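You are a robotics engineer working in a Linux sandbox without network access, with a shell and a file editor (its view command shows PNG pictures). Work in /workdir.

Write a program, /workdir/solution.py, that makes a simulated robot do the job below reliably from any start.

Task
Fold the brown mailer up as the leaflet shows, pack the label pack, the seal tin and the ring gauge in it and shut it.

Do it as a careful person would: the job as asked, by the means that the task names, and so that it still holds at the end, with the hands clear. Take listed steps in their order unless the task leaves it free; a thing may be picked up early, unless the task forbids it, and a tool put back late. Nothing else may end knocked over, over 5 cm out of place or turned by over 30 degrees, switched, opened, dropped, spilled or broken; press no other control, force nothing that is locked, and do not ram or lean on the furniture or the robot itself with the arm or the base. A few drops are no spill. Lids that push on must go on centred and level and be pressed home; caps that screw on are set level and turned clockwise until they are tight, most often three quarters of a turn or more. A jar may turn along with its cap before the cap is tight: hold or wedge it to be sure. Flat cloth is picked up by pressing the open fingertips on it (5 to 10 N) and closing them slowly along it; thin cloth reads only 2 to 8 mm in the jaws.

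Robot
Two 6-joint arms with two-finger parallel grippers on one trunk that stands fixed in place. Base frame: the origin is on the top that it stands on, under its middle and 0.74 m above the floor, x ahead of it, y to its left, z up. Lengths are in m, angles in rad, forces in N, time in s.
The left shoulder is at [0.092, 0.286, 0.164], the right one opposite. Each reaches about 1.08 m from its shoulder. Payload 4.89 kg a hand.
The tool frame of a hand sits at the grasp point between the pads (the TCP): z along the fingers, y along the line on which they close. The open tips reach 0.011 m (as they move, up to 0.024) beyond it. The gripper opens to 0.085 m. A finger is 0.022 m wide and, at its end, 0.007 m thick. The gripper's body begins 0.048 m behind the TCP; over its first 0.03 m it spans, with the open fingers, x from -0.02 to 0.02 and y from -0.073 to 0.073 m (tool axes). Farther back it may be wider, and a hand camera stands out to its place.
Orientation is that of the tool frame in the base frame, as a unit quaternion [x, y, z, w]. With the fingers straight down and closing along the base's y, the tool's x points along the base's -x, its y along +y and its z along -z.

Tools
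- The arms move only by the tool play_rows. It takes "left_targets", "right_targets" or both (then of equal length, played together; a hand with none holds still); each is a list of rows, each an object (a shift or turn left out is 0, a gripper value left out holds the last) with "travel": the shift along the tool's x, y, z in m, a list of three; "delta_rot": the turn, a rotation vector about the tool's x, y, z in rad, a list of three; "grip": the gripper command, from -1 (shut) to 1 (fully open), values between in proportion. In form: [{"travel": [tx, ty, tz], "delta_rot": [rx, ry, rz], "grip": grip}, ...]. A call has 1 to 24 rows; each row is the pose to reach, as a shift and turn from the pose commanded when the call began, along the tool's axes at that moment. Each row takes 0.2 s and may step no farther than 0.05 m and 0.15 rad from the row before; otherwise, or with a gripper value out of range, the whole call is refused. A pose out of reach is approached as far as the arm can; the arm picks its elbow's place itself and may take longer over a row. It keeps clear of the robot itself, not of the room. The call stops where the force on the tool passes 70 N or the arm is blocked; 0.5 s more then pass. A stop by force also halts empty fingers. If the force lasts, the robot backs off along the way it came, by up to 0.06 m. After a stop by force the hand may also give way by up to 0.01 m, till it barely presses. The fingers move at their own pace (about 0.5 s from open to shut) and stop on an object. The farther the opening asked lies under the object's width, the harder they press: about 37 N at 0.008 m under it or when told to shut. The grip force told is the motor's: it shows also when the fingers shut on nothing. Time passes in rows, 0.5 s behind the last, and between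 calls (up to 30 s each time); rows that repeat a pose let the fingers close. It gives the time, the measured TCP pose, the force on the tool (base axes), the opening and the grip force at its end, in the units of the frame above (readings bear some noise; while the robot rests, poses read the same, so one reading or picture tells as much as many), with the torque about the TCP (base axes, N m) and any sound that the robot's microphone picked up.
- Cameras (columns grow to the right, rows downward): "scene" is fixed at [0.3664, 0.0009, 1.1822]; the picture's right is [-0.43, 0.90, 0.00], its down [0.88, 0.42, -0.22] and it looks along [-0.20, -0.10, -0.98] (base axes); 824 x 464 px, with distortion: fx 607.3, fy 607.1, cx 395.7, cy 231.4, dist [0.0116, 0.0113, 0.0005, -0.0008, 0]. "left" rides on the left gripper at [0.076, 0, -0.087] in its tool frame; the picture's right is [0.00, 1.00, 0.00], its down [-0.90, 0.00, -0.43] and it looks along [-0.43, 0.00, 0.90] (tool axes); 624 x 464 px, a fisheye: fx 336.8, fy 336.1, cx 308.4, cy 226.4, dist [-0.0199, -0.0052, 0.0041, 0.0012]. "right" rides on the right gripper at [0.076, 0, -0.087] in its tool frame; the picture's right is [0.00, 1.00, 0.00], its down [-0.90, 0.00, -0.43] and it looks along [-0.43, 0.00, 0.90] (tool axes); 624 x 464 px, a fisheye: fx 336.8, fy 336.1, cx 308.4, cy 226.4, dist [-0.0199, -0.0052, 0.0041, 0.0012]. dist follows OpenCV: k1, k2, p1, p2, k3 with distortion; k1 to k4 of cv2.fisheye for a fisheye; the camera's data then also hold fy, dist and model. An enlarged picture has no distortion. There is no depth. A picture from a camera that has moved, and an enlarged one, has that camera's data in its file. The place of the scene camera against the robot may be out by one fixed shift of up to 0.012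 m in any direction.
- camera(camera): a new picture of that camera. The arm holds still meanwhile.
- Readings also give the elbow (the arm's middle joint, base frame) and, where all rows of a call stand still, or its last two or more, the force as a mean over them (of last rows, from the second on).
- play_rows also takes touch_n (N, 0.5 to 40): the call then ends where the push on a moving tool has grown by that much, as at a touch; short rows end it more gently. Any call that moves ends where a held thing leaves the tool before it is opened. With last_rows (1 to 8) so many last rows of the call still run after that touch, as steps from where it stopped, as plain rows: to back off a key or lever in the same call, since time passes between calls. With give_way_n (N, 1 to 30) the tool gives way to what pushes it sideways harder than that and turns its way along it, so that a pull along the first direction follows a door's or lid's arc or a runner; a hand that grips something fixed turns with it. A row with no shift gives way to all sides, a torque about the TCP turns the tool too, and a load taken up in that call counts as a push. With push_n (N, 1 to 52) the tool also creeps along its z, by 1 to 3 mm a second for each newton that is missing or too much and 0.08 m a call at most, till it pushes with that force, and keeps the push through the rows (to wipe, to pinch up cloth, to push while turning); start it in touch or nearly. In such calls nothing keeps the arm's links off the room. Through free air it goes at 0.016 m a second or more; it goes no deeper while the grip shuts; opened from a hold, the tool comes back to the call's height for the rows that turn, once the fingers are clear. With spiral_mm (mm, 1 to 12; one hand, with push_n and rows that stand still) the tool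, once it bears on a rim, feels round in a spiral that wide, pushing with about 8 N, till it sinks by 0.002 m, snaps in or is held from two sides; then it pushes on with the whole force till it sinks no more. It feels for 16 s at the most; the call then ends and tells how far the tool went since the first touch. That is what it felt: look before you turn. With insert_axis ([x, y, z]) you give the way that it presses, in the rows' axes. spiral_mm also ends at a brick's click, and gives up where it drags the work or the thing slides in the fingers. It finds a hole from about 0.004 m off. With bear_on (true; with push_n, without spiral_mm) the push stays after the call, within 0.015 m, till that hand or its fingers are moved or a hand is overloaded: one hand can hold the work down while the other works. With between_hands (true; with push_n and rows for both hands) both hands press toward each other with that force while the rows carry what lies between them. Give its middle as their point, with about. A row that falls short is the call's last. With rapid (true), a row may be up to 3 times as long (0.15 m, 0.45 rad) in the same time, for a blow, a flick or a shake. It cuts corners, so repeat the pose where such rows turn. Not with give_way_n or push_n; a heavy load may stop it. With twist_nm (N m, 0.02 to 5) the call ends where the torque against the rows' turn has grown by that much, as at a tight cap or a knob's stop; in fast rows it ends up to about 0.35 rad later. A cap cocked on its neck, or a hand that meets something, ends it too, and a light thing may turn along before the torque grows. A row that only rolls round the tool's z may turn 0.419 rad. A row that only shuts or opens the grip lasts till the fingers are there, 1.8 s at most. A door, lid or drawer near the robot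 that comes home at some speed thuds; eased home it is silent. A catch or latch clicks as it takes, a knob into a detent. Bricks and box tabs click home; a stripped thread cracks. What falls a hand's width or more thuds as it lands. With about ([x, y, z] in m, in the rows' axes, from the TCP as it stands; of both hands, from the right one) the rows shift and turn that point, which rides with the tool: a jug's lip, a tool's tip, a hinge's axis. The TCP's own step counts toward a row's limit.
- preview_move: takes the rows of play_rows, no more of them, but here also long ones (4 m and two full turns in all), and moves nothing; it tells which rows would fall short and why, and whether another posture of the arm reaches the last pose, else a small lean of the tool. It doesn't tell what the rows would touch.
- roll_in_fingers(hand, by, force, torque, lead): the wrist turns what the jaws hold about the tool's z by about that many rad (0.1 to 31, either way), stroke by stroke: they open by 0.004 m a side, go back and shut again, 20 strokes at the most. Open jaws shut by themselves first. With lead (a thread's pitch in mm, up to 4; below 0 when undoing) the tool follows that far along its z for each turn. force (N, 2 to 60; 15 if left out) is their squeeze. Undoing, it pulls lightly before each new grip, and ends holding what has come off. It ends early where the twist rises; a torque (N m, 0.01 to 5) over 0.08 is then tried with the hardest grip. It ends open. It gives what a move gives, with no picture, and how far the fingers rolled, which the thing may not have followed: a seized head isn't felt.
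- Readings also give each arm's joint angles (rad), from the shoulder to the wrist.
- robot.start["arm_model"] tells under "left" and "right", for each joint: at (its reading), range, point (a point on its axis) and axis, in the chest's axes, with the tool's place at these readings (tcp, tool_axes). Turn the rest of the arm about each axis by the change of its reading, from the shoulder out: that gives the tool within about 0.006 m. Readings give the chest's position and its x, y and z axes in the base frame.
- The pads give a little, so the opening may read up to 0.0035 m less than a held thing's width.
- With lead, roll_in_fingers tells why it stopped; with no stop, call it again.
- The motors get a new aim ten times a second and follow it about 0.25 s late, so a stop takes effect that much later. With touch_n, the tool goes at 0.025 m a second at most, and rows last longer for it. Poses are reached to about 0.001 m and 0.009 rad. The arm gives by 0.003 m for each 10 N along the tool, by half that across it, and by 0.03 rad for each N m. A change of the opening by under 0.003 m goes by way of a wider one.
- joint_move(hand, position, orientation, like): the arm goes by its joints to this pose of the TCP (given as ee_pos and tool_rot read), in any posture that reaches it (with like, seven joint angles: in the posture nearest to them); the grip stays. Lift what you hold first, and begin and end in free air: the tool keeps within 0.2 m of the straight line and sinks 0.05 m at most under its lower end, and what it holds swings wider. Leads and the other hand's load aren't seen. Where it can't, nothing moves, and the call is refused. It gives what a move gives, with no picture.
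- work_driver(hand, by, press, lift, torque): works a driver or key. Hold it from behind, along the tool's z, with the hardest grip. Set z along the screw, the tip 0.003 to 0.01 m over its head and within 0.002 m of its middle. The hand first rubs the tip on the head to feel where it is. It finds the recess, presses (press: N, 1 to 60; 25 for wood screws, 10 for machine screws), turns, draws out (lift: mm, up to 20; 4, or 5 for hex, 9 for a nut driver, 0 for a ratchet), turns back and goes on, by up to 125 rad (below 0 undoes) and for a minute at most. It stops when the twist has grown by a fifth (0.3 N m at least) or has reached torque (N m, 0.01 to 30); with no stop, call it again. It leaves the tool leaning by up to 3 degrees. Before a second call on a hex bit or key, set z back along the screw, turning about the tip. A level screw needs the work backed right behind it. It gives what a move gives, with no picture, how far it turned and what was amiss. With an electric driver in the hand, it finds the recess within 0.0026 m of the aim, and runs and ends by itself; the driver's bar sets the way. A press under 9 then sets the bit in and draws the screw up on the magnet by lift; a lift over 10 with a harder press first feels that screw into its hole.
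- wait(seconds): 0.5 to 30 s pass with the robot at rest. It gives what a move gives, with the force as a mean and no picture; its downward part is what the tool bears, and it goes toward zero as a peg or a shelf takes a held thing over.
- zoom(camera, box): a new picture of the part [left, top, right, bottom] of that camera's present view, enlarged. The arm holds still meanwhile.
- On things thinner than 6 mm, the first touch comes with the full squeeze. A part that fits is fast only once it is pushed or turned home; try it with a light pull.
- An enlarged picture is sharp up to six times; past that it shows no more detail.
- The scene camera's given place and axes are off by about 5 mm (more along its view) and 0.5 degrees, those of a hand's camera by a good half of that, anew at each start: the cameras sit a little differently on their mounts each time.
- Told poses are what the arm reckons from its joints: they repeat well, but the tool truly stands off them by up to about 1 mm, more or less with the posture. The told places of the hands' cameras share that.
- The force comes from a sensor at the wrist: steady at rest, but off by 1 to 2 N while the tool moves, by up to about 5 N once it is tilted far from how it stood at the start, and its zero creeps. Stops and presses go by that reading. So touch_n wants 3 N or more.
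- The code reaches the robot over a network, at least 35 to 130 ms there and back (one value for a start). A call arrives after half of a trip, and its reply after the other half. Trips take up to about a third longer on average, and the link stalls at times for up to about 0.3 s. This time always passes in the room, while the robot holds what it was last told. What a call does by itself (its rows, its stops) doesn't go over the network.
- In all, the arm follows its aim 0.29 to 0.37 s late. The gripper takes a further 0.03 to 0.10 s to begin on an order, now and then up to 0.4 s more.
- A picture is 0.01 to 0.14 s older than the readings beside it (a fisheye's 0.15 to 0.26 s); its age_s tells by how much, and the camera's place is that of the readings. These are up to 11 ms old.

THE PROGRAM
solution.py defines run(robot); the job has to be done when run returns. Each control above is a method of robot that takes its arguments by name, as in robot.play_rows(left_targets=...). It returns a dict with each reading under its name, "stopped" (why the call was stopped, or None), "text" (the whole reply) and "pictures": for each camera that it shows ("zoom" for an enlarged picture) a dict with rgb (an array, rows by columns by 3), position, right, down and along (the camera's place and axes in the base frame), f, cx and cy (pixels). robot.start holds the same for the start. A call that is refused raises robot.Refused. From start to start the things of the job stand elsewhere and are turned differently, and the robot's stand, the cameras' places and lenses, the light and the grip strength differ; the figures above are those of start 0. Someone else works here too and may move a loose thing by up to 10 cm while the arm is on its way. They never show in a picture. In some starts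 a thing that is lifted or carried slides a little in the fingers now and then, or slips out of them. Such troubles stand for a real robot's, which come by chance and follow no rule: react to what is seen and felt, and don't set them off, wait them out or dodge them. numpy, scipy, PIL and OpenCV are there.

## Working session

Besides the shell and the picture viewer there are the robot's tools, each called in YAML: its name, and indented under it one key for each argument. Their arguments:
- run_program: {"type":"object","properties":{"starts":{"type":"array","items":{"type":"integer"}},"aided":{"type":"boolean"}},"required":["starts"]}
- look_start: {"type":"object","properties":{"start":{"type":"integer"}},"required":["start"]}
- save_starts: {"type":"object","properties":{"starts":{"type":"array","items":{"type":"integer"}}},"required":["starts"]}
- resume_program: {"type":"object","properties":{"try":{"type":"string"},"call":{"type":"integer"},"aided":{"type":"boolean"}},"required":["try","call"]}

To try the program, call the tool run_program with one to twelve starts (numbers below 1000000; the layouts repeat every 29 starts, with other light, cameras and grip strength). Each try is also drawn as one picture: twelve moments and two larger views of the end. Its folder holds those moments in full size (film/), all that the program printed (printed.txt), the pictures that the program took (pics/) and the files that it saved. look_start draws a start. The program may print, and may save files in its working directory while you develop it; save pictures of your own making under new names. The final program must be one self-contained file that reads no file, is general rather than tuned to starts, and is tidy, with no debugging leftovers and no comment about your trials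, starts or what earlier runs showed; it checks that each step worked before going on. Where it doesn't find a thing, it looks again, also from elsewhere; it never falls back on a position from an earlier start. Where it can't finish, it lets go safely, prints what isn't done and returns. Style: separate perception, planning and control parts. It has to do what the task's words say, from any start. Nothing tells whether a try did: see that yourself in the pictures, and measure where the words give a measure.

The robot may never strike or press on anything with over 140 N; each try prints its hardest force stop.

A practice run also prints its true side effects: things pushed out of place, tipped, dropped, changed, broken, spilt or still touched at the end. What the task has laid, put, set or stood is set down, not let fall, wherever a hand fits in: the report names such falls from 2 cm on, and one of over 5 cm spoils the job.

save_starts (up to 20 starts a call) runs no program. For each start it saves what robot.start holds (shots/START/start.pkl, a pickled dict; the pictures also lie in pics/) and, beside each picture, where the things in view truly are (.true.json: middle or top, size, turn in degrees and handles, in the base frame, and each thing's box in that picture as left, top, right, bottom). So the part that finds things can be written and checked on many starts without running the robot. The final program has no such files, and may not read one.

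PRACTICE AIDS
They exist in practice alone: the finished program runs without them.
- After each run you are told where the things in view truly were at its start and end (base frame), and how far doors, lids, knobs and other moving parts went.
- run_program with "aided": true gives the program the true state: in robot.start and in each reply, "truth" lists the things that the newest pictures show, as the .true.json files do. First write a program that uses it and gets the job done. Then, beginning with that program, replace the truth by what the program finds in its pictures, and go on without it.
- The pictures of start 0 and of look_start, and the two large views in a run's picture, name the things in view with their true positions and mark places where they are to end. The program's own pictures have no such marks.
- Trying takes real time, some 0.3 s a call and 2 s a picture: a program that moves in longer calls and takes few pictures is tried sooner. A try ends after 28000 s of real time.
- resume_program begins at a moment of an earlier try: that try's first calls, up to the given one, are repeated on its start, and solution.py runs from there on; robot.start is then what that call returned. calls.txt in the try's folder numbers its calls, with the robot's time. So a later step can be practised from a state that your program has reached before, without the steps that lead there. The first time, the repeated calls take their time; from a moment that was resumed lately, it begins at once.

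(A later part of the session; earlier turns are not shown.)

run_program:
  starts: [29,30,31,32,33,36,37,38,39,40,45,53]
  aided: true

```text
start 29: the program crashed; ended at 322 s after 97 calls; force stops 0; side effects: sample mailer right inner is still touched; picture: runs/042_start29/film.png
truly, at the start (base frame, m): brown mailer middle [0.198, -0.028, 0.002], turned 64.0 degrees; label pack middle [0.263, -0.337, 0.008], turned -101.0 degrees; brown mailer inside top [0.194, -0.026, 0.003], turned 64.0 degrees; seal tin middle [0.245, 0.311, 0.008], turned -179.0 degrees; ring gauge middle [0.006, 0.213, 0.008], turned 114.0 degrees; brown mailer front wall middle [0.278, -0.068, 0.002], turned to 0.0 degrees (shut 90.0, open 0.0); brown mailer right front ear middle [0.328, 0.036, 0.002], turned to -0.0 degrees (shut 90.0, open 0.0); brown mailer left front ear middle [0.226, -0.171, 0.002], turned to -0.0 degrees (shut 90.0, open 0.0)
truly, at the end (base frame, m): brown mailer middle [0.359, 0.001, 0.002], turned 91.0 degrees; label pack middle [0.263, -0.337, 0.008], turned -101.0 degrees; brown mailer inside top [0.355, 0.001, 0.003], turned 91.0 degrees; seal tin middle [0.245, 0.311, 0.008], turned -179.0 degrees; ring gauge middle [0.006, 0.213, 0.008], turned 114.0 degrees; brown mailer right inner wall middle [0.355, 0.201, 0.001], turned to 1.1 degrees (shut 90.0, open 0.0); brown mailer right wall top middle [0.355, 0.165, 0.001], turned to -1.0 degrees (shut 90.0, open 0.0); brown mailer right outer wall middle [0.356, 0.128, 0.002], turned to -0.0 degrees (shut 90.0, open 0.0); brown mailer right back ear middle [0.295, 0.115, 0.033], turned to -0.6 degrees (shut 90.0, open 0.0); brown mailer right front ear middle [0.428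, 0.118, 0.03], turned to -0.0 degrees (shut 90.0, open 0.0); brown mailer right lid wing middle [0.285, 0.106, 0.123], turned to 0.5 degrees (shut 90.0, open 0.0); brown mailer back wall middle [0.298, 0.0, 0.035], turned to 82.4 degrees (shut 90.0, open 0.0); brown mailer front wall middle [0.43, 0.003, 0.031], turned to 62.7 degrees (shut 90.0, open 0.0); brown mailer lid middle [0.287, 0.0, 0.123], turned to 1.2 degrees (shut 90.0, open 0.0); brown mailer left lid wing middle [0.29, -0.107, 0.123], turned to 1.3 degrees (shut 90.0, open 0.0); brown mailer left front ear middle [0.432, -0.113, 0.03], turned to -0.0 degrees (shut 90.0, open 0.0)
truly, parts that move: brown mailer front wall turns from 90 (shut) to 0 (open) degrees: 0 at the start, 0 to 64.1 on the way, 62.7 at the end; brown mailer right front ear turns from 90 (shut) to 0 (open) degrees: -0 at the start, -0 to -0 on the way, -0 at the end; brown mailer left front ear turns from 90 (shut) to 0 (open) degrees: -0 at the start, -0 to -0 on the way, -0 at the end; brown mailer right inner wall turns from 90 (shut) to 0 (open) degrees: 0 at the start, 0 to 1.1 on the way, 1.1 at the end; brown mailer right wall top turns from 90 (shut) to 0 (open) degrees: 0 at the start, -1 to 0 on the way, -1 at the end; brown mailer right outer wall turns from 90 (shut) to 0 (open) degrees: -0 at the start, -0.2 to 1.1 on the way, -0 at the end; brown mailer right back ear turns from 90 (shut) to 0 (open) degrees: 0 at the start, -10.5 to 0.3 on the way, -0.6 at the end; brown mailer back wall turns from 90 (shut) to 0 (open) degrees: -0 at the start, -0.1 to 141.2 on the way, 82.4 at the end
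edge 5.7 F [2,-13,1] [-5,4,28] 
44 101s lifted F [-1,-6,2] [-4,4,28] fw=57
  see track [-0.2  0.2] -0.0 0.96 fw 63/64
53 123s after F [1,-1,2] [-1,0,-3] fw=64
== 1 folding the back wall 53
57 135s slid F [0,-2,2] [0,0,0] fw=62
64 154s tipped F [3,4,27] [-1,-1,-2] fw=43 bw=66 box [ 0 33 53] 0 66
68 164s down F [0,-1,0] [0,0,0] fw=63 bw=29
  see track [-0.3 -0.3] -0.1 0.89 bw 29/28 fw 62/63
78 186s after F [1,6,28] [-1,0,-3] 
== 2 folding the back wall 78
92 248s over F [0,3,26] [0,3,6] bw=141 lbe=-10 rbe=-10 box [ 0 -4  2] 1 0
  see track [ 0.4 -1.9] -0.3 0.94 bw 81/82
97 321s after F [0,2,26] [-1,1,-3] bw=82 lbe=-1 rbe=-1 box [0 2 2] 0 0
Traceback (most recent call last):
  File "solution.py", line 2130, in run
    try: _run(spy)
         ~~~~^^^^^
  File "solution.py", line 1987, in run
    steps[0][1]()
    ~~~~~~~~~~~^^
  File "solution.py", line 1946, in raise_walls
    self.fold('back wall', 72, self.overfold_back, hands)
    ~~~~~~~~~^^^^^^^^^^^^^^^^^^^^^^^^^^^^^^^^^^^^^^^^^^^^
  File "solution.py", line 1903, in fold
    self.achieve(f'folding the {crease}', lambda: self.world.angles[crease] > least, step, hands, (crease, *also))
    ~~~~~~~~~~~~^^^^^^^^^^^^^^^^^^^^^^^^^^^^^^^^^^^^^^^^^^^^^^^^^^^^^^^^^^^^^^^^^^^^^^^^^^^^^^^^^^^^^^^^^^^^^^^^^^
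  File "solution.py", line 2122, in achieve
    save()
    ~~~~^^
  File "solution.py", line 2124, in save
    if not globals().get('FAKE'): pickle.dump(STATES, open('states.pkl', 'wb')); pickle.dump(dict(views=[v for _, v in VIEWS], records=RECORDS), open('seen.pkl', 'wb'))
                                  ~~~~~~~~~~~^^^^^^^^^^^^^^^^^^^^^^^^^^^^^^^^^^
_pickle.PicklingError: Can't pickle <class '<run_path>.Hold'>: import of module '<run_path>' failed

During handling of the above exception, another exception occurred:

Traceback (most recent call last):
  File "solution.py", line 2132, in run
    save()
    ~~~~^^
  File "solution.py", line 2124, in save
    if not globals().get('FAKE'): pickle.dump(STATES, open('states.pkl', 'wb')); pickle.dump(dict(views=[v for _, v in VIEWS], records=RECORDS), open('seen.pkl', 'wb'))
                                  ~~~~~~~~~~~^^^^^^^^^^^^^^^^^^^^^^^^^^^^^^^^^^
_pickle.PicklingError: Can't pickle <class '<run_path>.Hold'>: import of module '<run_path>' failed

start 30: the simulator could not run this start; take another

start 31: the program crashed; ended at 336 s after 113 calls; force stops 0; side effects: sample mailer right inner is still touched; picture: runs/042_start31/film.png
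truly, at the start (base frame, m): brown mailer middle [0.193, 0.069, 0.002], turned 92.0 degrees; label pack middle [0.033, -0.194, 0.008], turned 70.0 degrees; brown mailer inside top [0.189, 0.069, 0.003], turned 92.0 degrees; seal tin middle [0.314, 0.359, 0.008], turned 133.0 degrees; ring gauge middle [0.073, 0.237, 0.008], turned -90.0 degrees; brown mailer left front ear middle [0.287, -0.042, 0.002], turned to -0.0 degrees (shut 90.0, open 0.0); brown mailer front wall middle [0.283, 0.073, 0.002], turned to 0.0 degrees (shut 90.0, open 0.0); brown mailer right front ear middle [0.277, 0.188, 0.002], turned to -0.0 degrees (shut 90.0, open 0.0); brown mailer left outer wall middle [0.199, -0.057, 0.002], turned to -0.0 degrees (shut 90.0, open 0.0); brown mailer left wall top middle [0.2, -0.094, 0.002], turned to 0.0 degrees (shut 90.0, open 0.0); brown mailer left inner wall middle [0.202, -0.131, 0.002], turned to 0.0 degrees (shut 90.0, open 0.0); brown mailer right outer wall middle [0.188, 0.196, 0.002], turned to -0.0 degrees (shut 90.0, open 0.0)
truly, at the end (base frame, m): brown mailer middle [0.355, -0.001, 0.002], turned 91.0 degrees; label pack middle [0.033, -0.194, 0.008], turned 70.0 degrees; brown mailer inside top [0.351, -0.001, 0.003], turned 91.0 degrees; seal tin middle [0.314, 0.359, 0.008], turned 133.0 degrees; ring gauge middle [0.3, 0.46, 0.008], turned -45.0 degrees; brown mailer right inner wall middle [0.352, 0.199, 0.001], turned to 1.0 degrees (shut 90.0, open 0.0); brown mailer right wall top middle [0.353, 0.163, 0.001], turned to -0.9 degrees (shut 90.0, open 0.0); brown mailer right outer wall middle [0.353, 0.126, 0.002], turned to -0.0 degrees (shut 90.0, open 0.0); brown mailer right back ear middle [0.293, 0.113, 0.033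], turned to -0.8 degrees (shut 90.0, open 0.0); brown mailer right front ear middle [0.425, 0.115, 0.03], turned to -0.0 degrees (shut 90.0, open 0.0); brown mailer right lid wing middle [0.284, 0.105, 0.123], turned to 0.7 degrees (shut 90.0, open 0.0); brown mailer back wall middle [0.294, -0.002, 0.035], turned to 83.1 degrees (shut 90.0, open 0.0); brown mailer front wall middle [0.427, 0.0, 0.031], turned to 62.4 degrees (shut 90.0, open 0.0); brown mailer lid middle [0.285, -0.002, 0.123], turned to 1.3 degrees (shut 90.0, open 0.0); brown mailer left lid wing middle [0.287, -0.109, 0.123], turned to 1.4 degrees (shut 90.0, open 0.0); brown mailer left front ear middle [0.428, -0.115, 0.03], turned to -0.0 degrees (shut 90.0, open 0.0)
truly, parts that move: brown mailer left front ear turns from 90 (shut) to 0 (open) degrees: -0 at the start, -0 to -0 on the way, -0 at the end; brown mailer front wall turns from 90 (shut) to 0 (open) degrees: 0 at the start, 0 to 63.5 on the way, 62.4 at the end; brown mailer right front ear turns from 90 (shut) to 0 (open) degrees: -0 at the start, -0 to -0 on the way, -0 at the end; brown mailer left outer wall turns from 90 (shut) to 0 (open) degrees: -0 at the start, -0 to 0.1 on the way, 0 at the end; brown mailer left wall top turns from 90 (shut) to 0 (open) degrees: 0 at the start, 0 to 0 on the way, -0 at the end; brown mailer left inner wall turns from 90 (shut) to 0 (open) degrees: 0 at the start, 0 to 0 on the way, -0 at the end; brown mailer right outer wall turns from 90 (shut) to 0 (open) degrees: -0 at the start, -0.2 to 0.7 on the way, -0 at the end; brown mailer right inner wall turns from 90 (shut) to 0 (open) degrees: 0 at the start, 0 to 1 on the way, 1 at the end
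0
61 147s lifted F [4,4,26] [-1,-7,3] fw=56 box [-1  2  2] 0 0
  see track [ 0.8 -0.8] -0.1 0.98 fw 63/64
69 169s after F [-1,0,0] [-1,0,0] fw=64
== 2 folding the back wall 69
73 184s slid F [-1,1,-1] [1,1,0] 
80 207s tipped F [3,4,30] [-3,-4,-1] fw=44 bw=65 box [-2 34 53] 0 65
84 218s down F [0,0,0] [1,2,1] fw=62 bw=29
  see track [ 0.3 -1.3] -0.1 0.91 bw 30/29 fw 62/62 cpu 4
94 250s after F [-1,7,27] [-1,0,-1] 
== 3 folding the back wall 94
108 324s over F [0,3,25] [0,0,7] bw=142 lid=2 lbe=-12 rbe=-12 box [ 0 -2  2] 1 0
  see track [ 0.8 -2.3] -0.0 0.93 bw 81/83
113 336s after F [-1,3,26] [-1,1,0] bw=83 lbe=-1 rbe=-1 box [-1  2  2] 0 0
Traceback (most recent call last):
  File "solution.py", line 2130, in run
    try: _run(spy)
         ~~~~^^^^^
  File "solution.py", line 1987, in run
    steps[0][1]()
    ~~~~~~~~~~~^^
  File "solution.py", line 1946, in raise_walls
    self.fold('back wall', 72, self.overfold_back, hands)
    ~~~~~~~~~^^^^^^^^^^^^^^^^^^^^^^^^^^^^^^^^^^^^^^^^^^^^
  File "solution.py", line 1903, in fold
    self.achieve(f'folding the {crease}', lambda: self.world.angles[crease] > least, step, hands, (crease, *also))
    ~~~~~~~~~~~~^^^^^^^^^^^^^^^^^^^^^^^^^^^^^^^^^^^^^^^^^^^^^^^^^^^^^^^^^^^^^^^^^^^^^^^^^^^^^^^^^^^^^^^^^^^^^^^^^^
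  File "solution.py", line 2122, in achieve
    save()
    ~~~~^^
  File "solution.py", line 2124, in save
    if not globals().get('FAKE'): pickle.dump(STATES, open('states.pkl', 'wb')); pickle.dump(dict(views=[v for _, v in VIEWS], records=RECORDS), open('seen.pkl', 'wb'))
                                  ~~~~~~~~~~~^^^^^^^^^^^^^^^^^^^^^^^^^^^^^^^^^^
_pickle.PicklingError: Can't pickle <class '<run_path>.Hold'>: import of module '<run_path>' failed

During handling of the above exception, another exception occurred:

Traceback (most recent call last):
  File "solution.py", line 2132, in run
    save()
    ~~~~^^
  File "solution.py", line 2124, in save
    if not globals().get('FAKE'): pickle.dump(STATES, open('states.pkl', 'wb')); pickle.dump(dict(views=[v for _, v in VIEWS], records=RECORDS), open('seen.pkl', 'wb'))
                                  ~~~~~~~~~~~^^^^^^^^^^^^^^^^^^^^^^^^^^^^^^^^^^
_pickle.PicklingError: Can't pickle <class '<run_path>.Hold'>: import of module '<run_path>' failed

start 32: the program crashed; ended at 341 s after 110 calls; force stops 0; side effects: sample mailer right inner is still touched; picture: runs/042_start32/film.png
truly, at the start (base frame, m): brown mailer middle [0.247, 0.05, 0.002], turned 108.0 degrees; label pack middle [0.03, -0.262, 0.008], turned -70.0 degrees; brown mailer inside top [0.244, 0.049, 0.003], turned 108.0 degrees; seal tin middle [0.04, 0.196, 0.008], turned 89.0 degrees; ring gauge middle [0.232, 0.312, 0.008], turned -70.0 degrees; brown mailer left front ear middle [0.367, -0.032, 0.002], turned to -0.0 degrees (shut 90.0, open 0.0); brown mailer front wall middle [0.333, 0.078, 0.002], turned to 0.0 degrees (shut 90.0, open 0.0); brown mailer left outer wall middle [0.286, -0.07, 0.002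], turned to 0.0 degrees (shut 90.0, open 0.0); brown mailer left wall top middle [0.298, -0.105, 0.002], turned to 0.0 degrees (shut 90.0, open 0.0); brown mailer left inner wall middle [0.309, -0.14, 0.002], turned to 0.0 degrees (shut 90.0, open 0.0); brown mailer right front ear middle [0.296, 0.187, 0.002], turned to -0.0 degrees (shut 90.0, open 0.0); brown mailer left back ear middle [0.198, -0.086, 0.002], turned to 0.0 degrees (shut 90.0, open 0.0); brown mailer right outer wall middle [0.208, 0.171, 0.002], turned to 0.0 degrees (shut 90.0, open 0.0); brown mailer back wall middle [0.162, 0.023, 0.002], turned to -0.0 degrees (shut 90.0, open 0.0); brown mailer right wall top middle [0.197, 0.206, 0.002], turned to 0.0 degrees (shut 90.0, open 0.0)
truly, at the end (base frame, m): brown mailer middle [0.358, 0.001, 0.002], turned 91.0 degrees; label pack middle [0.03, -0.262, 0.008], turned -70.0 degrees; brown mailer inside top [0.354, 0.001, 0.003], turned 91.0 degrees; seal tin middle [0.04, 0.196, 0.008], turned 89.0 degrees; ring gauge middle [0.279, 0.361, 0.008], turned -71.0 degrees; brown mailer right inner wall middle [0.354, 0.201, 0.001], turned to 1.0 degrees (shut 90.0, open 0.0); brown mailer right wall top middle [0.355, 0.165, 0.001], turned to -0.9 degrees (shut 90.0, open 0.0); brown mailer right outer wall middle [0.355, 0.128, 0.002], turned to -0.0 degrees (shut 90.0, open 0.0); brown mailer right back ear middle [0.295, 0.115, 0.033], turned to -1.0 degrees (shut 90.0, open 0.0); brown mailer right front ear middle [0.427, 0.117, 0.03], turned to -0.0 degrees (shut 90.0, open 0.0); brown mailer right lid wing middle [0.285, 0.107, 0.123], turned to 0.7 degrees (shut 90.0, open 0.0); brown mailer back wall middle [0.297, 0.0, 0.035], turned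 to 82.5 degrees (shut 90.0, open 0.0); brown mailer front wall middle [0.429, 0.002, 0.031], turned to 62.8 degrees (shut 90.0, open 0.0); brown mailer lid middle [0.286, 0.0, 0.123], turned to 1.2 degrees (shut 90.0, open 0.0); brown mailer left lid wing middle [0.289, -0.107, 0.123], turned to 1.3 degrees (shut 90.0, open 0.0); brown mailer left front ear middle [0.431, -0.113, 0.03], turned to -0.0 degrees (shut 90.0, open 0.0)
truly, parts that move: brown mailer left front ear turns from 90 (shut) to 0 (open) degrees: -0 at the start, -0 to -0 on the way, -0 at the end; brown mailer front wall turns from 90 (shut) to 0 (open) degrees: 0 at the start, 0 to 63.4 on the way, 62.8 at the end; brown mailer left outer wall turns from 90 (shut) to 0 (open) degrees: 0 at the start, 0 to 0.1 on the way, 0 at the end; brown mailer left wall top turns from 90 (shut) to 0 (open) degrees: 0 at the start, 0 to 0 on the way, -0 at the end; brown mailer left inner wall turns from 90 (shut) to 0 (open) degrees: 0 at the start, 0 to 0 on the way, -0 at the end; brown mailer right front ear turns from 90 (shut) to 0 (open) degrees: -0 at the start, -0 to -0 on the way, -0 at the end; brown mailer left back ear turns from 90 (shut) to 0 (open) degrees: 0 at the start, -10.9 to 0.1 on the way, -1 at the end; brown mailer right outer wall turns from 90 (shut) to 0 (open) degrees: 0 at the start, 0 to 0.5 on the way, -0 at the end
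e 5.3 F [4,-1,28] [-1,-11,0] 
57 127s lifted F [4,0,27] [0,-7,2] fw=55
  see track [-0.3  0.3] -0.1 0.92 fw 63/63
66 158s after F [4,6,-4] [-1,-3,-2] fw=63
== 2 folding the back wall 66
70 170s slid F [2,7,-4] [0,-1,-1] 
77 193s tipped F [4,7,28] [-3,-1,-2] fw=44 bw=65 lid=2 box [ 0 33 54] 0 66
81 204s down F [1,2,-2] [0,-2,-1] fw=63 bw=33
  see track [-0.4  0.4] -0.1 0.86 bw 30/29 fw 62/63
91 226s after F [2,9,27] [-1,-4,-2] bw=29 lid=0
== 3 folding the back wall 91
105 328s over F [2,6,25] [-1,1,8] bw=141 lbe=-11 rbe=-11 box [ 0 -5  2] 1 0
  see track [0.7 0.1] -0.3 0.90 bw 81/82
110 341s after F [2,5,25] [-1,-3,-1] bw=82 lbe=-1 rbe=-1
Traceback (most recent call last):
  File "solution.py", line 2130, in run
    try: _run(spy)
         ~~~~^^^^^
  File "solution.py", line 1987, in run
    steps[0][1]()
    ~~~~~~~~~~~^^
  File "solution.py", line 1946, in raise_walls
    self.fold('back wall', 72, self.overfold_back, hands)
    ~~~~~~~~~^^^^^^^^^^^^^^^^^^^^^^^^^^^^^^^^^^^^^^^^^^^^
  File "solution.py", line 1903, in fold
    self.achieve(f'folding the {crease}', lambda: self.world.angles[crease] > least, step, hands, (crease, *also))
    ~~~~~~~~~~~~^^^^^^^^^^^^^^^^^^^^^^^^^^^^^^^^^^^^^^^^^^^^^^^^^^^^^^^^^^^^^^^^^^^^^^^^^^^^^^^^^^^^^^^^^^^^^^^^^^
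  File "solution.py", line 2122, in achieve
    save()
    ~~~~^^
  File "solution.py", line 2124, in save
    if not globals().get('FAKE'): pickle.dump(STATES, open('states.pkl', 'wb')); pickle.dump(dict(views=[v for _, v in VIEWS], records=RECORDS), open('seen.pkl', 'wb'))
                                  ~~~~~~~~~~~^^^^^^^^^^^^^^^^^^^^^^^^^^^^^^^^^^
_pickle.PicklingError: Can't pickle <class '<run_path>.Hold'>: import of module '<run_path>' failed

During handling of the above exception, another exception occurred:

Traceback (most recent call last):
  File "solution.py", line 2132, in run
    save()
    ~~~~^^
  File "solution.py", line 2124, in save
    if not globals().get('FAKE'): pickle.dump(STATES, open('states.pkl', 'wb')); pickle.dump(dict(views=[v for _, v in VIEWS], records=RECORDS), open('seen.pkl', 'wb'))
                                  ~~~~~~~~~~~^^^^^^^^^^^^^^^^^^^^^^^^^^^^^^^^^^
_pickle.PicklingError: Can't pickle <class '<run_path>.Hold'>: import of module '<run_path>' failed

start 33: the program crashed; ended at 306 s after 89 calls; force stops 0; side effects: sample mailer right inner is still touched; picture: runs/042_start33/film.png
truly, at the start (base frame, m): brown mailer middle [0.317, 0.065, 0.002], turned 86.0 degrees; label pack middle [0.101, -0.305, 0.008], turned -175.0 degrees; brown mailer inside top [0.313, 0.065, 0.003], turned 86.0 degrees; seal tin middle [0.058, 0.256, 0.008], turned -137.0 degrees; ring gauge middle [0.295, 0.348, 0.008], turned -94.0 degrees; brown mailer left front ear middle [0.397, -0.057, 0.002], turned to -0.0 degrees (shut 90.0, open 0.0); brown mailer front wall middle [0.406, 0.058, 0.002], turned to -0.0 degrees (shut 90.0, open 0.0); brown mailer left outer wall middle [0.308, -0.062, 0.002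], turned to -0.0 degrees (shut 90.0, open 0.0); brown mailer left wall top middle [0.305, -0.099, 0.002], turned to 0.0 degrees (shut 90.0, open 0.0); brown mailer left inner wall middle [0.302, -0.135, 0.002], turned to 0.0 degrees (shut 90.0, open 0.0); brown mailer right front ear middle [0.414, 0.173, 0.002], turned to -0.0 degrees (shut 90.0, open 0.0); brown mailer left back ear middle [0.22, -0.044, 0.002], turned to 0.0 degrees (shut 90.0, open 0.0); brown mailer right outer wall middle [0.326, 0.191, 0.002], turned to -0.0 degrees (shut 90.0, open 0.0); brown mailer back wall middle [0.227, 0.071, 0.002], turned to -0.0 degrees (shut 90.0, open 0.0)
truly, at the end (base frame, m): brown mailer middle [0.355, 0.0, 0.002], turned 91.0 degrees; label pack middle [0.101, -0.305, 0.008], turned -175.0 degrees; brown mailer inside top [0.351, 0.0, 0.003], turned 91.0 degrees; seal tin middle [0.058, 0.256, 0.008], turned -137.0 degrees; ring gauge middle [0.295, 0.348, 0.008], turned -94.0 degrees; brown mailer right inner wall middle [0.353, 0.2, 0.001], turned to 1.1 degrees (shut 90.0, open 0.0); brown mailer right wall top middle [0.353, 0.163, 0.001], turned to -1.0 degrees (shut 90.0, open 0.0); brown mailer right outer wall middle [0.354, 0.127, 0.002], turned to -0.0 degrees (shut 90.0, open 0.0); brown mailer right back ear middle [0.293, 0.114, 0.033], turned to -0.7 degrees (shut 90.0, open 0.0); brown mailer right front ear middle [0.425, 0.115, 0.03], turned to -0.0 degrees (shut 90.0, open 0.0); brown mailer right lid wing middle [0.285, 0.106, 0.123], turned to 0.7 degrees (shut 90.0, open 0.0); brown mailer back wall middle [0.295, -0.001, 0.035], turned to 83.3 degrees (shut 90.0, open 0.0); brown mailer front wall middle [0.426, 0.0, 0.031], turned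 to 64.0 degrees (shut 90.0, open 0.0); brown mailer lid middle [0.285, -0.001, 0.123], turned to 1.2 degrees (shut 90.0, open 0.0); brown mailer left lid wing middle [0.287, -0.108, 0.123], turned to 1.3 degrees (shut 90.0, open 0.0); brown mailer left front ear middle [0.427, -0.115, 0.03], turned to -0.0 degrees (shut 90.0, open 0.0)
truly, parts that move: brown mailer left front ear turns from 90 (shut) to 0 (open) degrees: -0 at the start, -0 to -0 on the way, -0 at the end; brown mailer front wall turns from 90 (shut) to 0 (open) degrees: -0 at the start, -0 to 64.2 on the way, 64 at the end; brown mailer left outer wall turns from 90 (shut) to 0 (open) degrees: -0 at the start, -0 to 0.1 on the way, 0 at the end; brown mailer left wall top turns from 90 (shut) to 0 (open) degrees: 0 at the start, 0 to 0 on the way, -0 at the end; brown mailer left inner wall turns from 90 (shut) to 0 (open) degrees: 0 at the start, 0 to 0 on the way, -0 at the end; brown mailer right front ear turns from 90 (shut) to 0 (open) degrees: -0 at the start, -0 to -0 on the way, -0 at the end; brown mailer left back ear turns from 90 (shut) to 0 (open) degrees: 0 at the start, -12.7 to 0.1 on the way, -0.8 at the end; brown mailer right outer wall turns from 90 (shut) to 0 (open) degrees: -0 at the start, -0 to 0.4 on the way, -0 at the end
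 [-1,-1,0] 
36 88s edge 5.0 F [3,2,26] [-1,-13,0] 
37 91s lifted F [2,2,26] [-2,-7,3] fw=56
  see track [0.3 1. ] -0.1 0.96 fw 64/64
45 109s after F [2,0,3] [-3,3,-1] fw=64
== 1 folding the back wall 45
49 119s slid F [3,0,3] [-1,1,-1] 
56 156s tipped F [4,4,28] [3,-3,-1] fw=45 bw=65 lid=2 box [ 0 33 53] 0 66
60 166s down F [1,-1,1] [-3,1,1] fw=64 bw=29
  see track [-0.4  0.6] -0.3 0.92 bw 30/29 fw 64/64
70 188s after F [2,8,27] [-2,2,-2] 
== 2 folding the back wall 70
84 252s over F [1,5,26] [0,0,7] bw=142 lbe=-13 rbe=-13 box [ 0 -3  2] 1 0
  see track [-0.1 -1.2] -0.2 0.94 bw 82/83
89 306s after F [1,4,26] [-3,2,-2] bw=83 lbe=-1 rbe=-1
Traceback (most recent call last):
  File "solution.py", line 2130, in run
    try: _run(spy)
         ~~~~^^^^^
  File "solution.py", line 1987, in run
    steps[0][1]()
    ~~~~~~~~~~~^^
  File "solution.py", line 1946, in raise_walls
    self.fold('back wall', 72, self.overfold_back, hands)
    ~~~~~~~~~^^^^^^^^^^^^^^^^^^^^^^^^^^^^^^^^^^^^^^^^^^^^
  File "solution.py", line 1903, in fold
    self.achieve(f'folding the {crease}', lambda: self.world.angles[crease] > least, step, hands, (crease, *also))
    ~~~~~~~~~~~~^^^^^^^^^^^^^^^^^^^^^^^^^^^^^^^^^^^^^^^^^^^^^^^^^^^^^^^^^^^^^^^^^^^^^^^^^^^^^^^^^^^^^^^^^^^^^^^^^^
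  File "solution.py", line 2122, in achieve
    save()
    ~~~~^^
  File "solution.py", line 2124, in save
    if not globals().get('FAKE'): pickle.dump(STATES, open('states.pkl', 'wb')); pickle.dump(dict(views=[v for _, v in VIEWS], records=RECORDS), open('seen.pkl', 'wb'))
                                  ~~~~~~~~~~~^^^^^^^^^^^^^^^^^^^^^^^^^^^^^^^^^^
_pickle.PicklingError: Can't pickle <class '<run_path>.Hold'>: import of module '<run_path>' failed

During handling of the above exception, another exception occurred:

Traceback (most recent call last):
  File "solution.py", line 2132, in run
    save()
    ~~~~^^
  File "solution.py", line 2124, in save
    if not globals().get('FAKE'): pickle.dump(STATES, open('states.pkl', 'wb')); pickle.dump(dict(views=[v for _, v in VIEWS], records=RECORDS), open('seen.pkl', 'wb'))
                                  ~~~~~~~~~~~^^^^^^^^^^^^^^^^^^^^^^^^^^^^^^^^^^
_pickle.PicklingError: Can't pickle <class '<run_path>.Hold'>: import of module '<run_path>' failed

start 36: the simulator could not run this start; take another

start 37: the program crashed; ended at 343 s after 119 calls; force stops 0; side effects: sample mailer right inner is still touched; picture: runs/042_start37/film.png
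truly, at the start (base frame, m): brown mailer middle [0.172, 0.02, 0.002], turned 122.0 degrees; label pack middle [0.164, -0.237, 0.008], turned 44.0 degrees; brown mailer inside top [0.168, 0.018, 0.003], turned 122.0 degrees; seal tin middle [0.233, 0.259, 0.008], turned -43.0 degrees; ring gauge middle [0.275, 0.44, 0.008], turned -120.0 degrees; brown mailer left front ear middle [0.307, -0.031, 0.002], turned to -0.0 degrees (shut 90.0, open 0.0); brown mailer left inner wall middle [0.277, -0.15, 0.002], turned to 0.0 degrees (shut 90.0, open 0.0); brown mailer left wall top middle [0.258, -0.12, 0.002], turned to 0.0 degrees (shut 90.0, open 0.0); brown mailer front wall middle [0.248, 0.067, 0.002], turned to 0.0 degrees (shut 90.0, open 0.0); brown mailer left outer wall middle [0.238, -0.088, 0.002], turned to -0.0 degrees (shut 90.0, open 0.0)
truly, at the end (base frame, m): brown mailer middle [0.354, 0.0, 0.002], turned 91.0 degrees; label pack middle [0.164, -0.237, 0.008], turned 44.0 degrees; brown mailer inside top [0.35, 0.0, 0.003], turned 91.0 degrees; seal tin middle [0.291, 0.329, 0.008], turned -42.0 degrees; ring gauge middle [0.275, 0.44, 0.008], turned -120.0 degrees; brown mailer right inner wall middle [0.352, 0.2, 0.001], turned to 1.1 degrees (shut 90.0, open 0.0); brown mailer right wall top middle [0.352, 0.164, 0.001], turned to -1.0 degrees (shut 90.0, open 0.0); brown mailer right outer wall middle [0.352, 0.127, 0.002], turned to -0.0 degrees (shut 90.0, open 0.0); brown mailer right back ear middle [0.291, 0.115, 0.033], turned to -0.8 degrees (shut 90.0, open 0.0); brown mailer right front ear middle [0.424, 0.116, 0.03], turned to -0.0 degrees (shut 90.0, open 0.0); brown mailer right lid wing middle [0.282, 0.106, 0.123], turned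 to 0.7 degrees (shut 90.0, open 0.0); brown mailer back wall middle [0.293, 0.0, 0.035], turned to 82.5 degrees (shut 90.0, open 0.0); brown mailer front wall middle [0.426, 0.001, 0.031], turned to 62.4 degrees (shut 90.0, open 0.0); brown mailer left lid wing middle [0.284, -0.107, 0.123], turned to 1.3 degrees (shut 90.0, open 0.0); brown mailer lid middle [0.282, 0.0, 0.123], turned to 1.3 degrees (shut 90.0, open 0.0); brown mailer left front ear middle [0.426, -0.114, 0.03], turned to -0.0 degrees (shut 90.0, open 0.0)
truly, parts that move: brown mailer left front ear turns from 90 (shut) to 0 (open) degrees: -0 at the start, -0 to -0 on the way, -0 at the end; brown mailer left inner wall turns from 90 (shut) to 0 (open) degrees: 0 at the start, 0 to 0 on the way, -0 at the end; brown mailer left wall top turns from 90 (shut) to 0 (open) degrees: 0 at the start, 0 to 0 on the way, -0 at the end; brown mailer front wall turns from 90 (shut) to 0 (open) degrees: 0 at the start, 0 to 63.3 on the way, 62.4 at the end; brown mailer left outer wall turns from 90 (shut) to 0 (open) degrees: -0 at the start, -0 to -0 on the way, 0 at the end; brown mailer right front ear turns from 90 (shut) to 0 (open) degrees: -0 at the start, -0 to -0 on the way, -0 at the end; brown mailer right outer wall turns from 90 (shut) to 0 (open) degrees: -0 at the start, -0 to 0.5 on the way, -0 at the end; brown mailer back wall turns from 90 (shut) to 0 (open) degrees: -0 at the start, -0 to 141.3 on the way, 82.5 at the end
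37s lifted F [6,3,27] [1,-5,1] fw=57
  see track [-0.9  0.5] -0.4 0.98 fw 62/63 cpu 29
76 158s after F [1,0,-2] [-2,1,-2] fw=63
== 2 folding the back wall 76
80 168s slid F [1,0,-2] [0,0,-2] fw=62 box [1 1 2] 0 1
87 190s tipped F [4,5,27] [-1,-2,0] fw=43 bw=65 lid=2 box [ 0 34 53] 0 66
91 201s down F [0,0,0] [0,0,-1] fw=62 bw=32
  see track [-1.7  0. ] -0.3 0.89 bw 29/29 fw 61/62
101 221s after F [3,4,25] [-2,0,-2] bw=29 box [2 0 2] 0 0
== 3 folding the back wall 101
114 328s over F [2,2,24] [0,1,8] bw=141 lbe=-11 rbe=-11 box [ 1 -2  2] 1 0
  see track [-0.3 -1.3] -0.4 0.95 bw 81/82
119 343s after F [1,2,25] [-2,0,-2] bw=82 lbe=-1 rbe=-1
Traceback (most recent call last):
  File "solution.py", line 2130, in run
    try: _run(spy)
         ~~~~^^^^^
  File "solution.py", line 1987, in run
    steps[0][1]()
    ~~~~~~~~~~~^^
  File "solution.py", line 1946, in raise_walls
    self.fold('back wall', 72, self.overfold_back, hands)
    ~~~~~~~~~^^^^^^^^^^^^^^^^^^^^^^^^^^^^^^^^^^^^^^^^^^^^
  File "solution.py", line 1903, in fold
    self.achieve(f'folding the {crease}', lambda: self.world.angles[crease] > least, step, hands, (crease, *also))
    ~~~~~~~~~~~~^^^^^^^^^^^^^^^^^^^^^^^^^^^^^^^^^^^^^^^^^^^^^^^^^^^^^^^^^^^^^^^^^^^^^^^^^^^^^^^^^^^^^^^^^^^^^^^^^^
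  File "solution.py", line 2122, in achieve
    save()
    ~~~~^^
  File "solution.py", line 2124, in save
    if not globals().get('FAKE'): pickle.dump(STATES, open('states.pkl', 'wb')); pickle.dump(dict(views=[v for _, v in VIEWS], records=RECORDS), open('seen.pkl', 'wb'))
                                  ~~~~~~~~~~~^^^^^^^^^^^^^^^^^^^^^^^^^^^^^^^^^^
_pickle.PicklingError: Can't pickle <class '<run_path>.Hold'>: import of module '<run_path>' failed

During handling of the above exception, another exception occurred:

Traceback (most recent call last):
  File "solution.py", line 2132, in run
    save()
    ~~~~^^
  File "solution.py", line 2124, in save
    if not globals().get('FAKE'): pickle.dump(STATES, open('states.pkl', 'wb')); pickle.dump(dict(views=[v for _, v in VIEWS], records=RECORDS), open('seen.pkl', 'wb'))
                                  ~~~~~~~~~~~^^^^^^^^^^^^^^^^^^^^^^^^^^^^^^^^^^
_pickle.PicklingError: Can't pickle <class '<run_path>.Hold'>: import of module '<run_path>' failed

start 38: the program crashed; ended at 355 s after 110 calls; force stops 0; side effects: sample mailer right inner is still touched; picture: runs/042_start38/film.png
truly, at the start (base frame, m): brown mailer middle [0.288, -0.131, 0.002], turned 99.0 degrees; label pack middle [0.243, -0.578, 0.008], turned -124.0 degrees; brown mailer inside top [0.284, -0.131, 0.003], turned 99.0 degrees; seal tin middle [0.103, 0.082, 0.008], turned 6.0 degrees; ring gauge middle [0.196, 0.18, 0.008], turned 178.0 degrees; brown mailer right front ear middle [0.358, -0.003, 0.002], turned to -0.0 degrees (shut 90.0, open 0.0); brown mailer front wall middle [0.376, -0.117, 0.002], turned to 0.0 degrees (shut 90.0, open 0.0); brown mailer right outer wall middle [0.268, -0.005,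 0.002], turned to -0.0 degrees (shut 90.0, open 0.0); brown mailer right wall top middle [0.263, 0.031, 0.002], turned to 0.0 degrees (shut 90.0, open 0.0); brown mailer right inner wall middle [0.257, 0.067, 0.002], turned to 0.0 degrees (shut 90.0, open 0.0); brown mailer left front ear middle [0.393, -0.231, 0.002], turned to -0.0 degrees (shut 90.0, open 0.0); brown mailer left inner wall middle [0.319, -0.328, 0.002], turned to 0.0 degrees (shut 90.0, open 0.0); brown mailer right back ear middle [0.183, -0.03, 0.002], turned to 0.0 degrees (shut 90.0, open 0.0); brown mailer back wall middle [0.199, -0.144, 0.002], turned to -0.0 degrees (shut 90.0, open 0.0); brown mailer left wall top middle [0.313, -0.292, 0.002], turned to 0.0 degrees (shut 90.0, open 0.0); brown mailer left outer wall middle [0.307, -0.256, 0.002], turned to -0.0 degrees (shut 90.0, open 0.0)
truly, at the end (base frame, m): brown mailer middle [0.355, -0.001, 0.002], turned 90.0 degrees; label pack middle [0.243, -0.578, 0.008], turned -124.0 degrees; brown mailer inside top [0.351, -0.001, 0.003], turned 90.0 degrees; seal tin middle [0.02, 0.151, 0.008], turned 6.0 degrees; ring gauge middle [0.196, 0.18, 0.008], turned 178.0 degrees; brown mailer right inner wall middle [0.353, 0.2, 0.001], turned to 1.1 degrees (shut 90.0, open 0.0); brown mailer right wall top middle [0.353, 0.163, 0.001], turned to -1.0 degrees (shut 90.0, open 0.0); brown mailer right outer wall middle [0.353, 0.126, 0.002], turned to -0.0 degrees (shut 90.0, open 0.0); brown mailer right back ear middle [0.293, 0.114, 0.033], turned to -0.9 degrees (shut 90.0, open 0.0); brown mailer right front ear middle [0.424, 0.115, 0.03], turned to -0.0 degrees (shut 90.0, open 0.0); brown mailer right lid wing middle [0.283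, 0.106, 0.123], turned to 0.7 degrees (shut 90.0, open 0.0); brown mailer back wall middle [0.294, -0.001, 0.035], turned to 82.7 degrees (shut 90.0, open 0.0); brown mailer front wall middle [0.426, 0.0, 0.031], turned to 63.7 degrees (shut 90.0, open 0.0); brown mailer left lid wing middle [0.285, -0.108, 0.123], turned to 1.4 degrees (shut 90.0, open 0.0); brown mailer lid middle [0.284, -0.001, 0.123], turned to 1.3 degrees (shut 90.0, open 0.0); brown mailer left front ear middle [0.426, -0.115, 0.03], turned to -0.0 degrees (shut 90.0, open 0.0)
truly, parts that move: brown mailer right front ear turns from 90 (shut) to 0 (open) degrees: -0 at the start, -0 to -0 on the way, -0 at the end; brown mailer front wall turns from 90 (shut) to 0 (open) degrees: 0 at the start, 0 to 64.6 on the way, 63.7 at the end; brown mailer right outer wall turns from 90 (shut) to 0 (open) degrees: -0 at the start, -0.1 to 0.7 on the way, -0 at the end; brown mailer right wall top turns from 90 (shut) to 0 (open) degrees: 0 at the start, -1 to 0 on the way, -1 at the end; brown mailer right inner wall turns from 90 (shut) to 0 (open) degrees: 0 at the start, 0 to 1.1 on the way, 1.1 at the end; brown mailer left front ear turns from 90 (shut) to 0 (open) degrees: -0 at the start, -0 to -0 on the way, -0 at the end; brown mailer left inner wall turns from 90 (shut) to 0 (open) degrees: 0 at the start, 0 to 0 on the way, -0 at the end; brown mailer right back ear turns from 90 (shut) to 0 (open) degrees: 0 at the start, -11.3 to 0.7 on the way, -0.9 at the end
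,0,0] [-3,4,24] 
56 151s edge 3.3 F [1,-12,0] [-3,5,24] 
57 154s lifted F [1,-6,4] [-2,5,24] fw=58
  see track [0.2 0.9] -0.1 0.96 fw 64/65
66 182s after F [2,1,0] [0,0,1] fw=65
== 2 folding the back wall 66
71 197s slid F [0,0,0] [-1,-1,0] 
78 222s tipped F [5,5,30] [-2,-2,-1] fw=45 bw=65 box [ 0 34 53] 0 66
82 233s down F [1,0,0] [-1,0,1] fw=64 bw=32
  see track [-0.2  0.9] -0.6 0.92 bw 31/29 fw 63/64
92 266s after F [1,7,27] [0,0,2] bw=29
== 3 folding the back wall 92
105 342s over F [1,4,25] [1,1,7] bw=142 lbe=-11 rbe=-11 box [-1 -2  2] 0 0
  see track [1.4 0.1] -0.3 0.95 bw 82/83
110 355s after F [1,1,25] [0,0,2] bw=83 lbe=-1 rbe=-1
Traceback (most recent call last):
  File "solution.py", line 2130, in run
    try: _run(spy)
         ~~~~^^^^^
  File "solution.py", line 1987, in run
    steps[0][1]()
    ~~~~~~~~~~~^^
  File "solution.py", line 1946, in raise_walls
    self.fold('back wall', 72, self.overfold_back, hands)
    ~~~~~~~~~^^^^^^^^^^^^^^^^^^^^^^^^^^^^^^^^^^^^^^^^^^^^
  File "solution.py", line 1903, in fold
    self.achieve(f'folding the {crease}', lambda: self.world.angles[crease] > least, step, hands, (crease, *also))
    ~~~~~~~~~~~~^^^^^^^^^^^^^^^^^^^^^^^^^^^^^^^^^^^^^^^^^^^^^^^^^^^^^^^^^^^^^^^^^^^^^^^^^^^^^^^^^^^^^^^^^^^^^^^^^^
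  File "solution.py", line 2122, in achieve
    save()
    ~~~~^^
  File "solution.py", line 2124, in save
    if not globals().get('FAKE'): pickle.dump(STATES, open('states.pkl', 'wb')); pickle.dump(dict(views=[v for _, v in VIEWS], records=RECORDS), open('seen.pkl', 'wb'))
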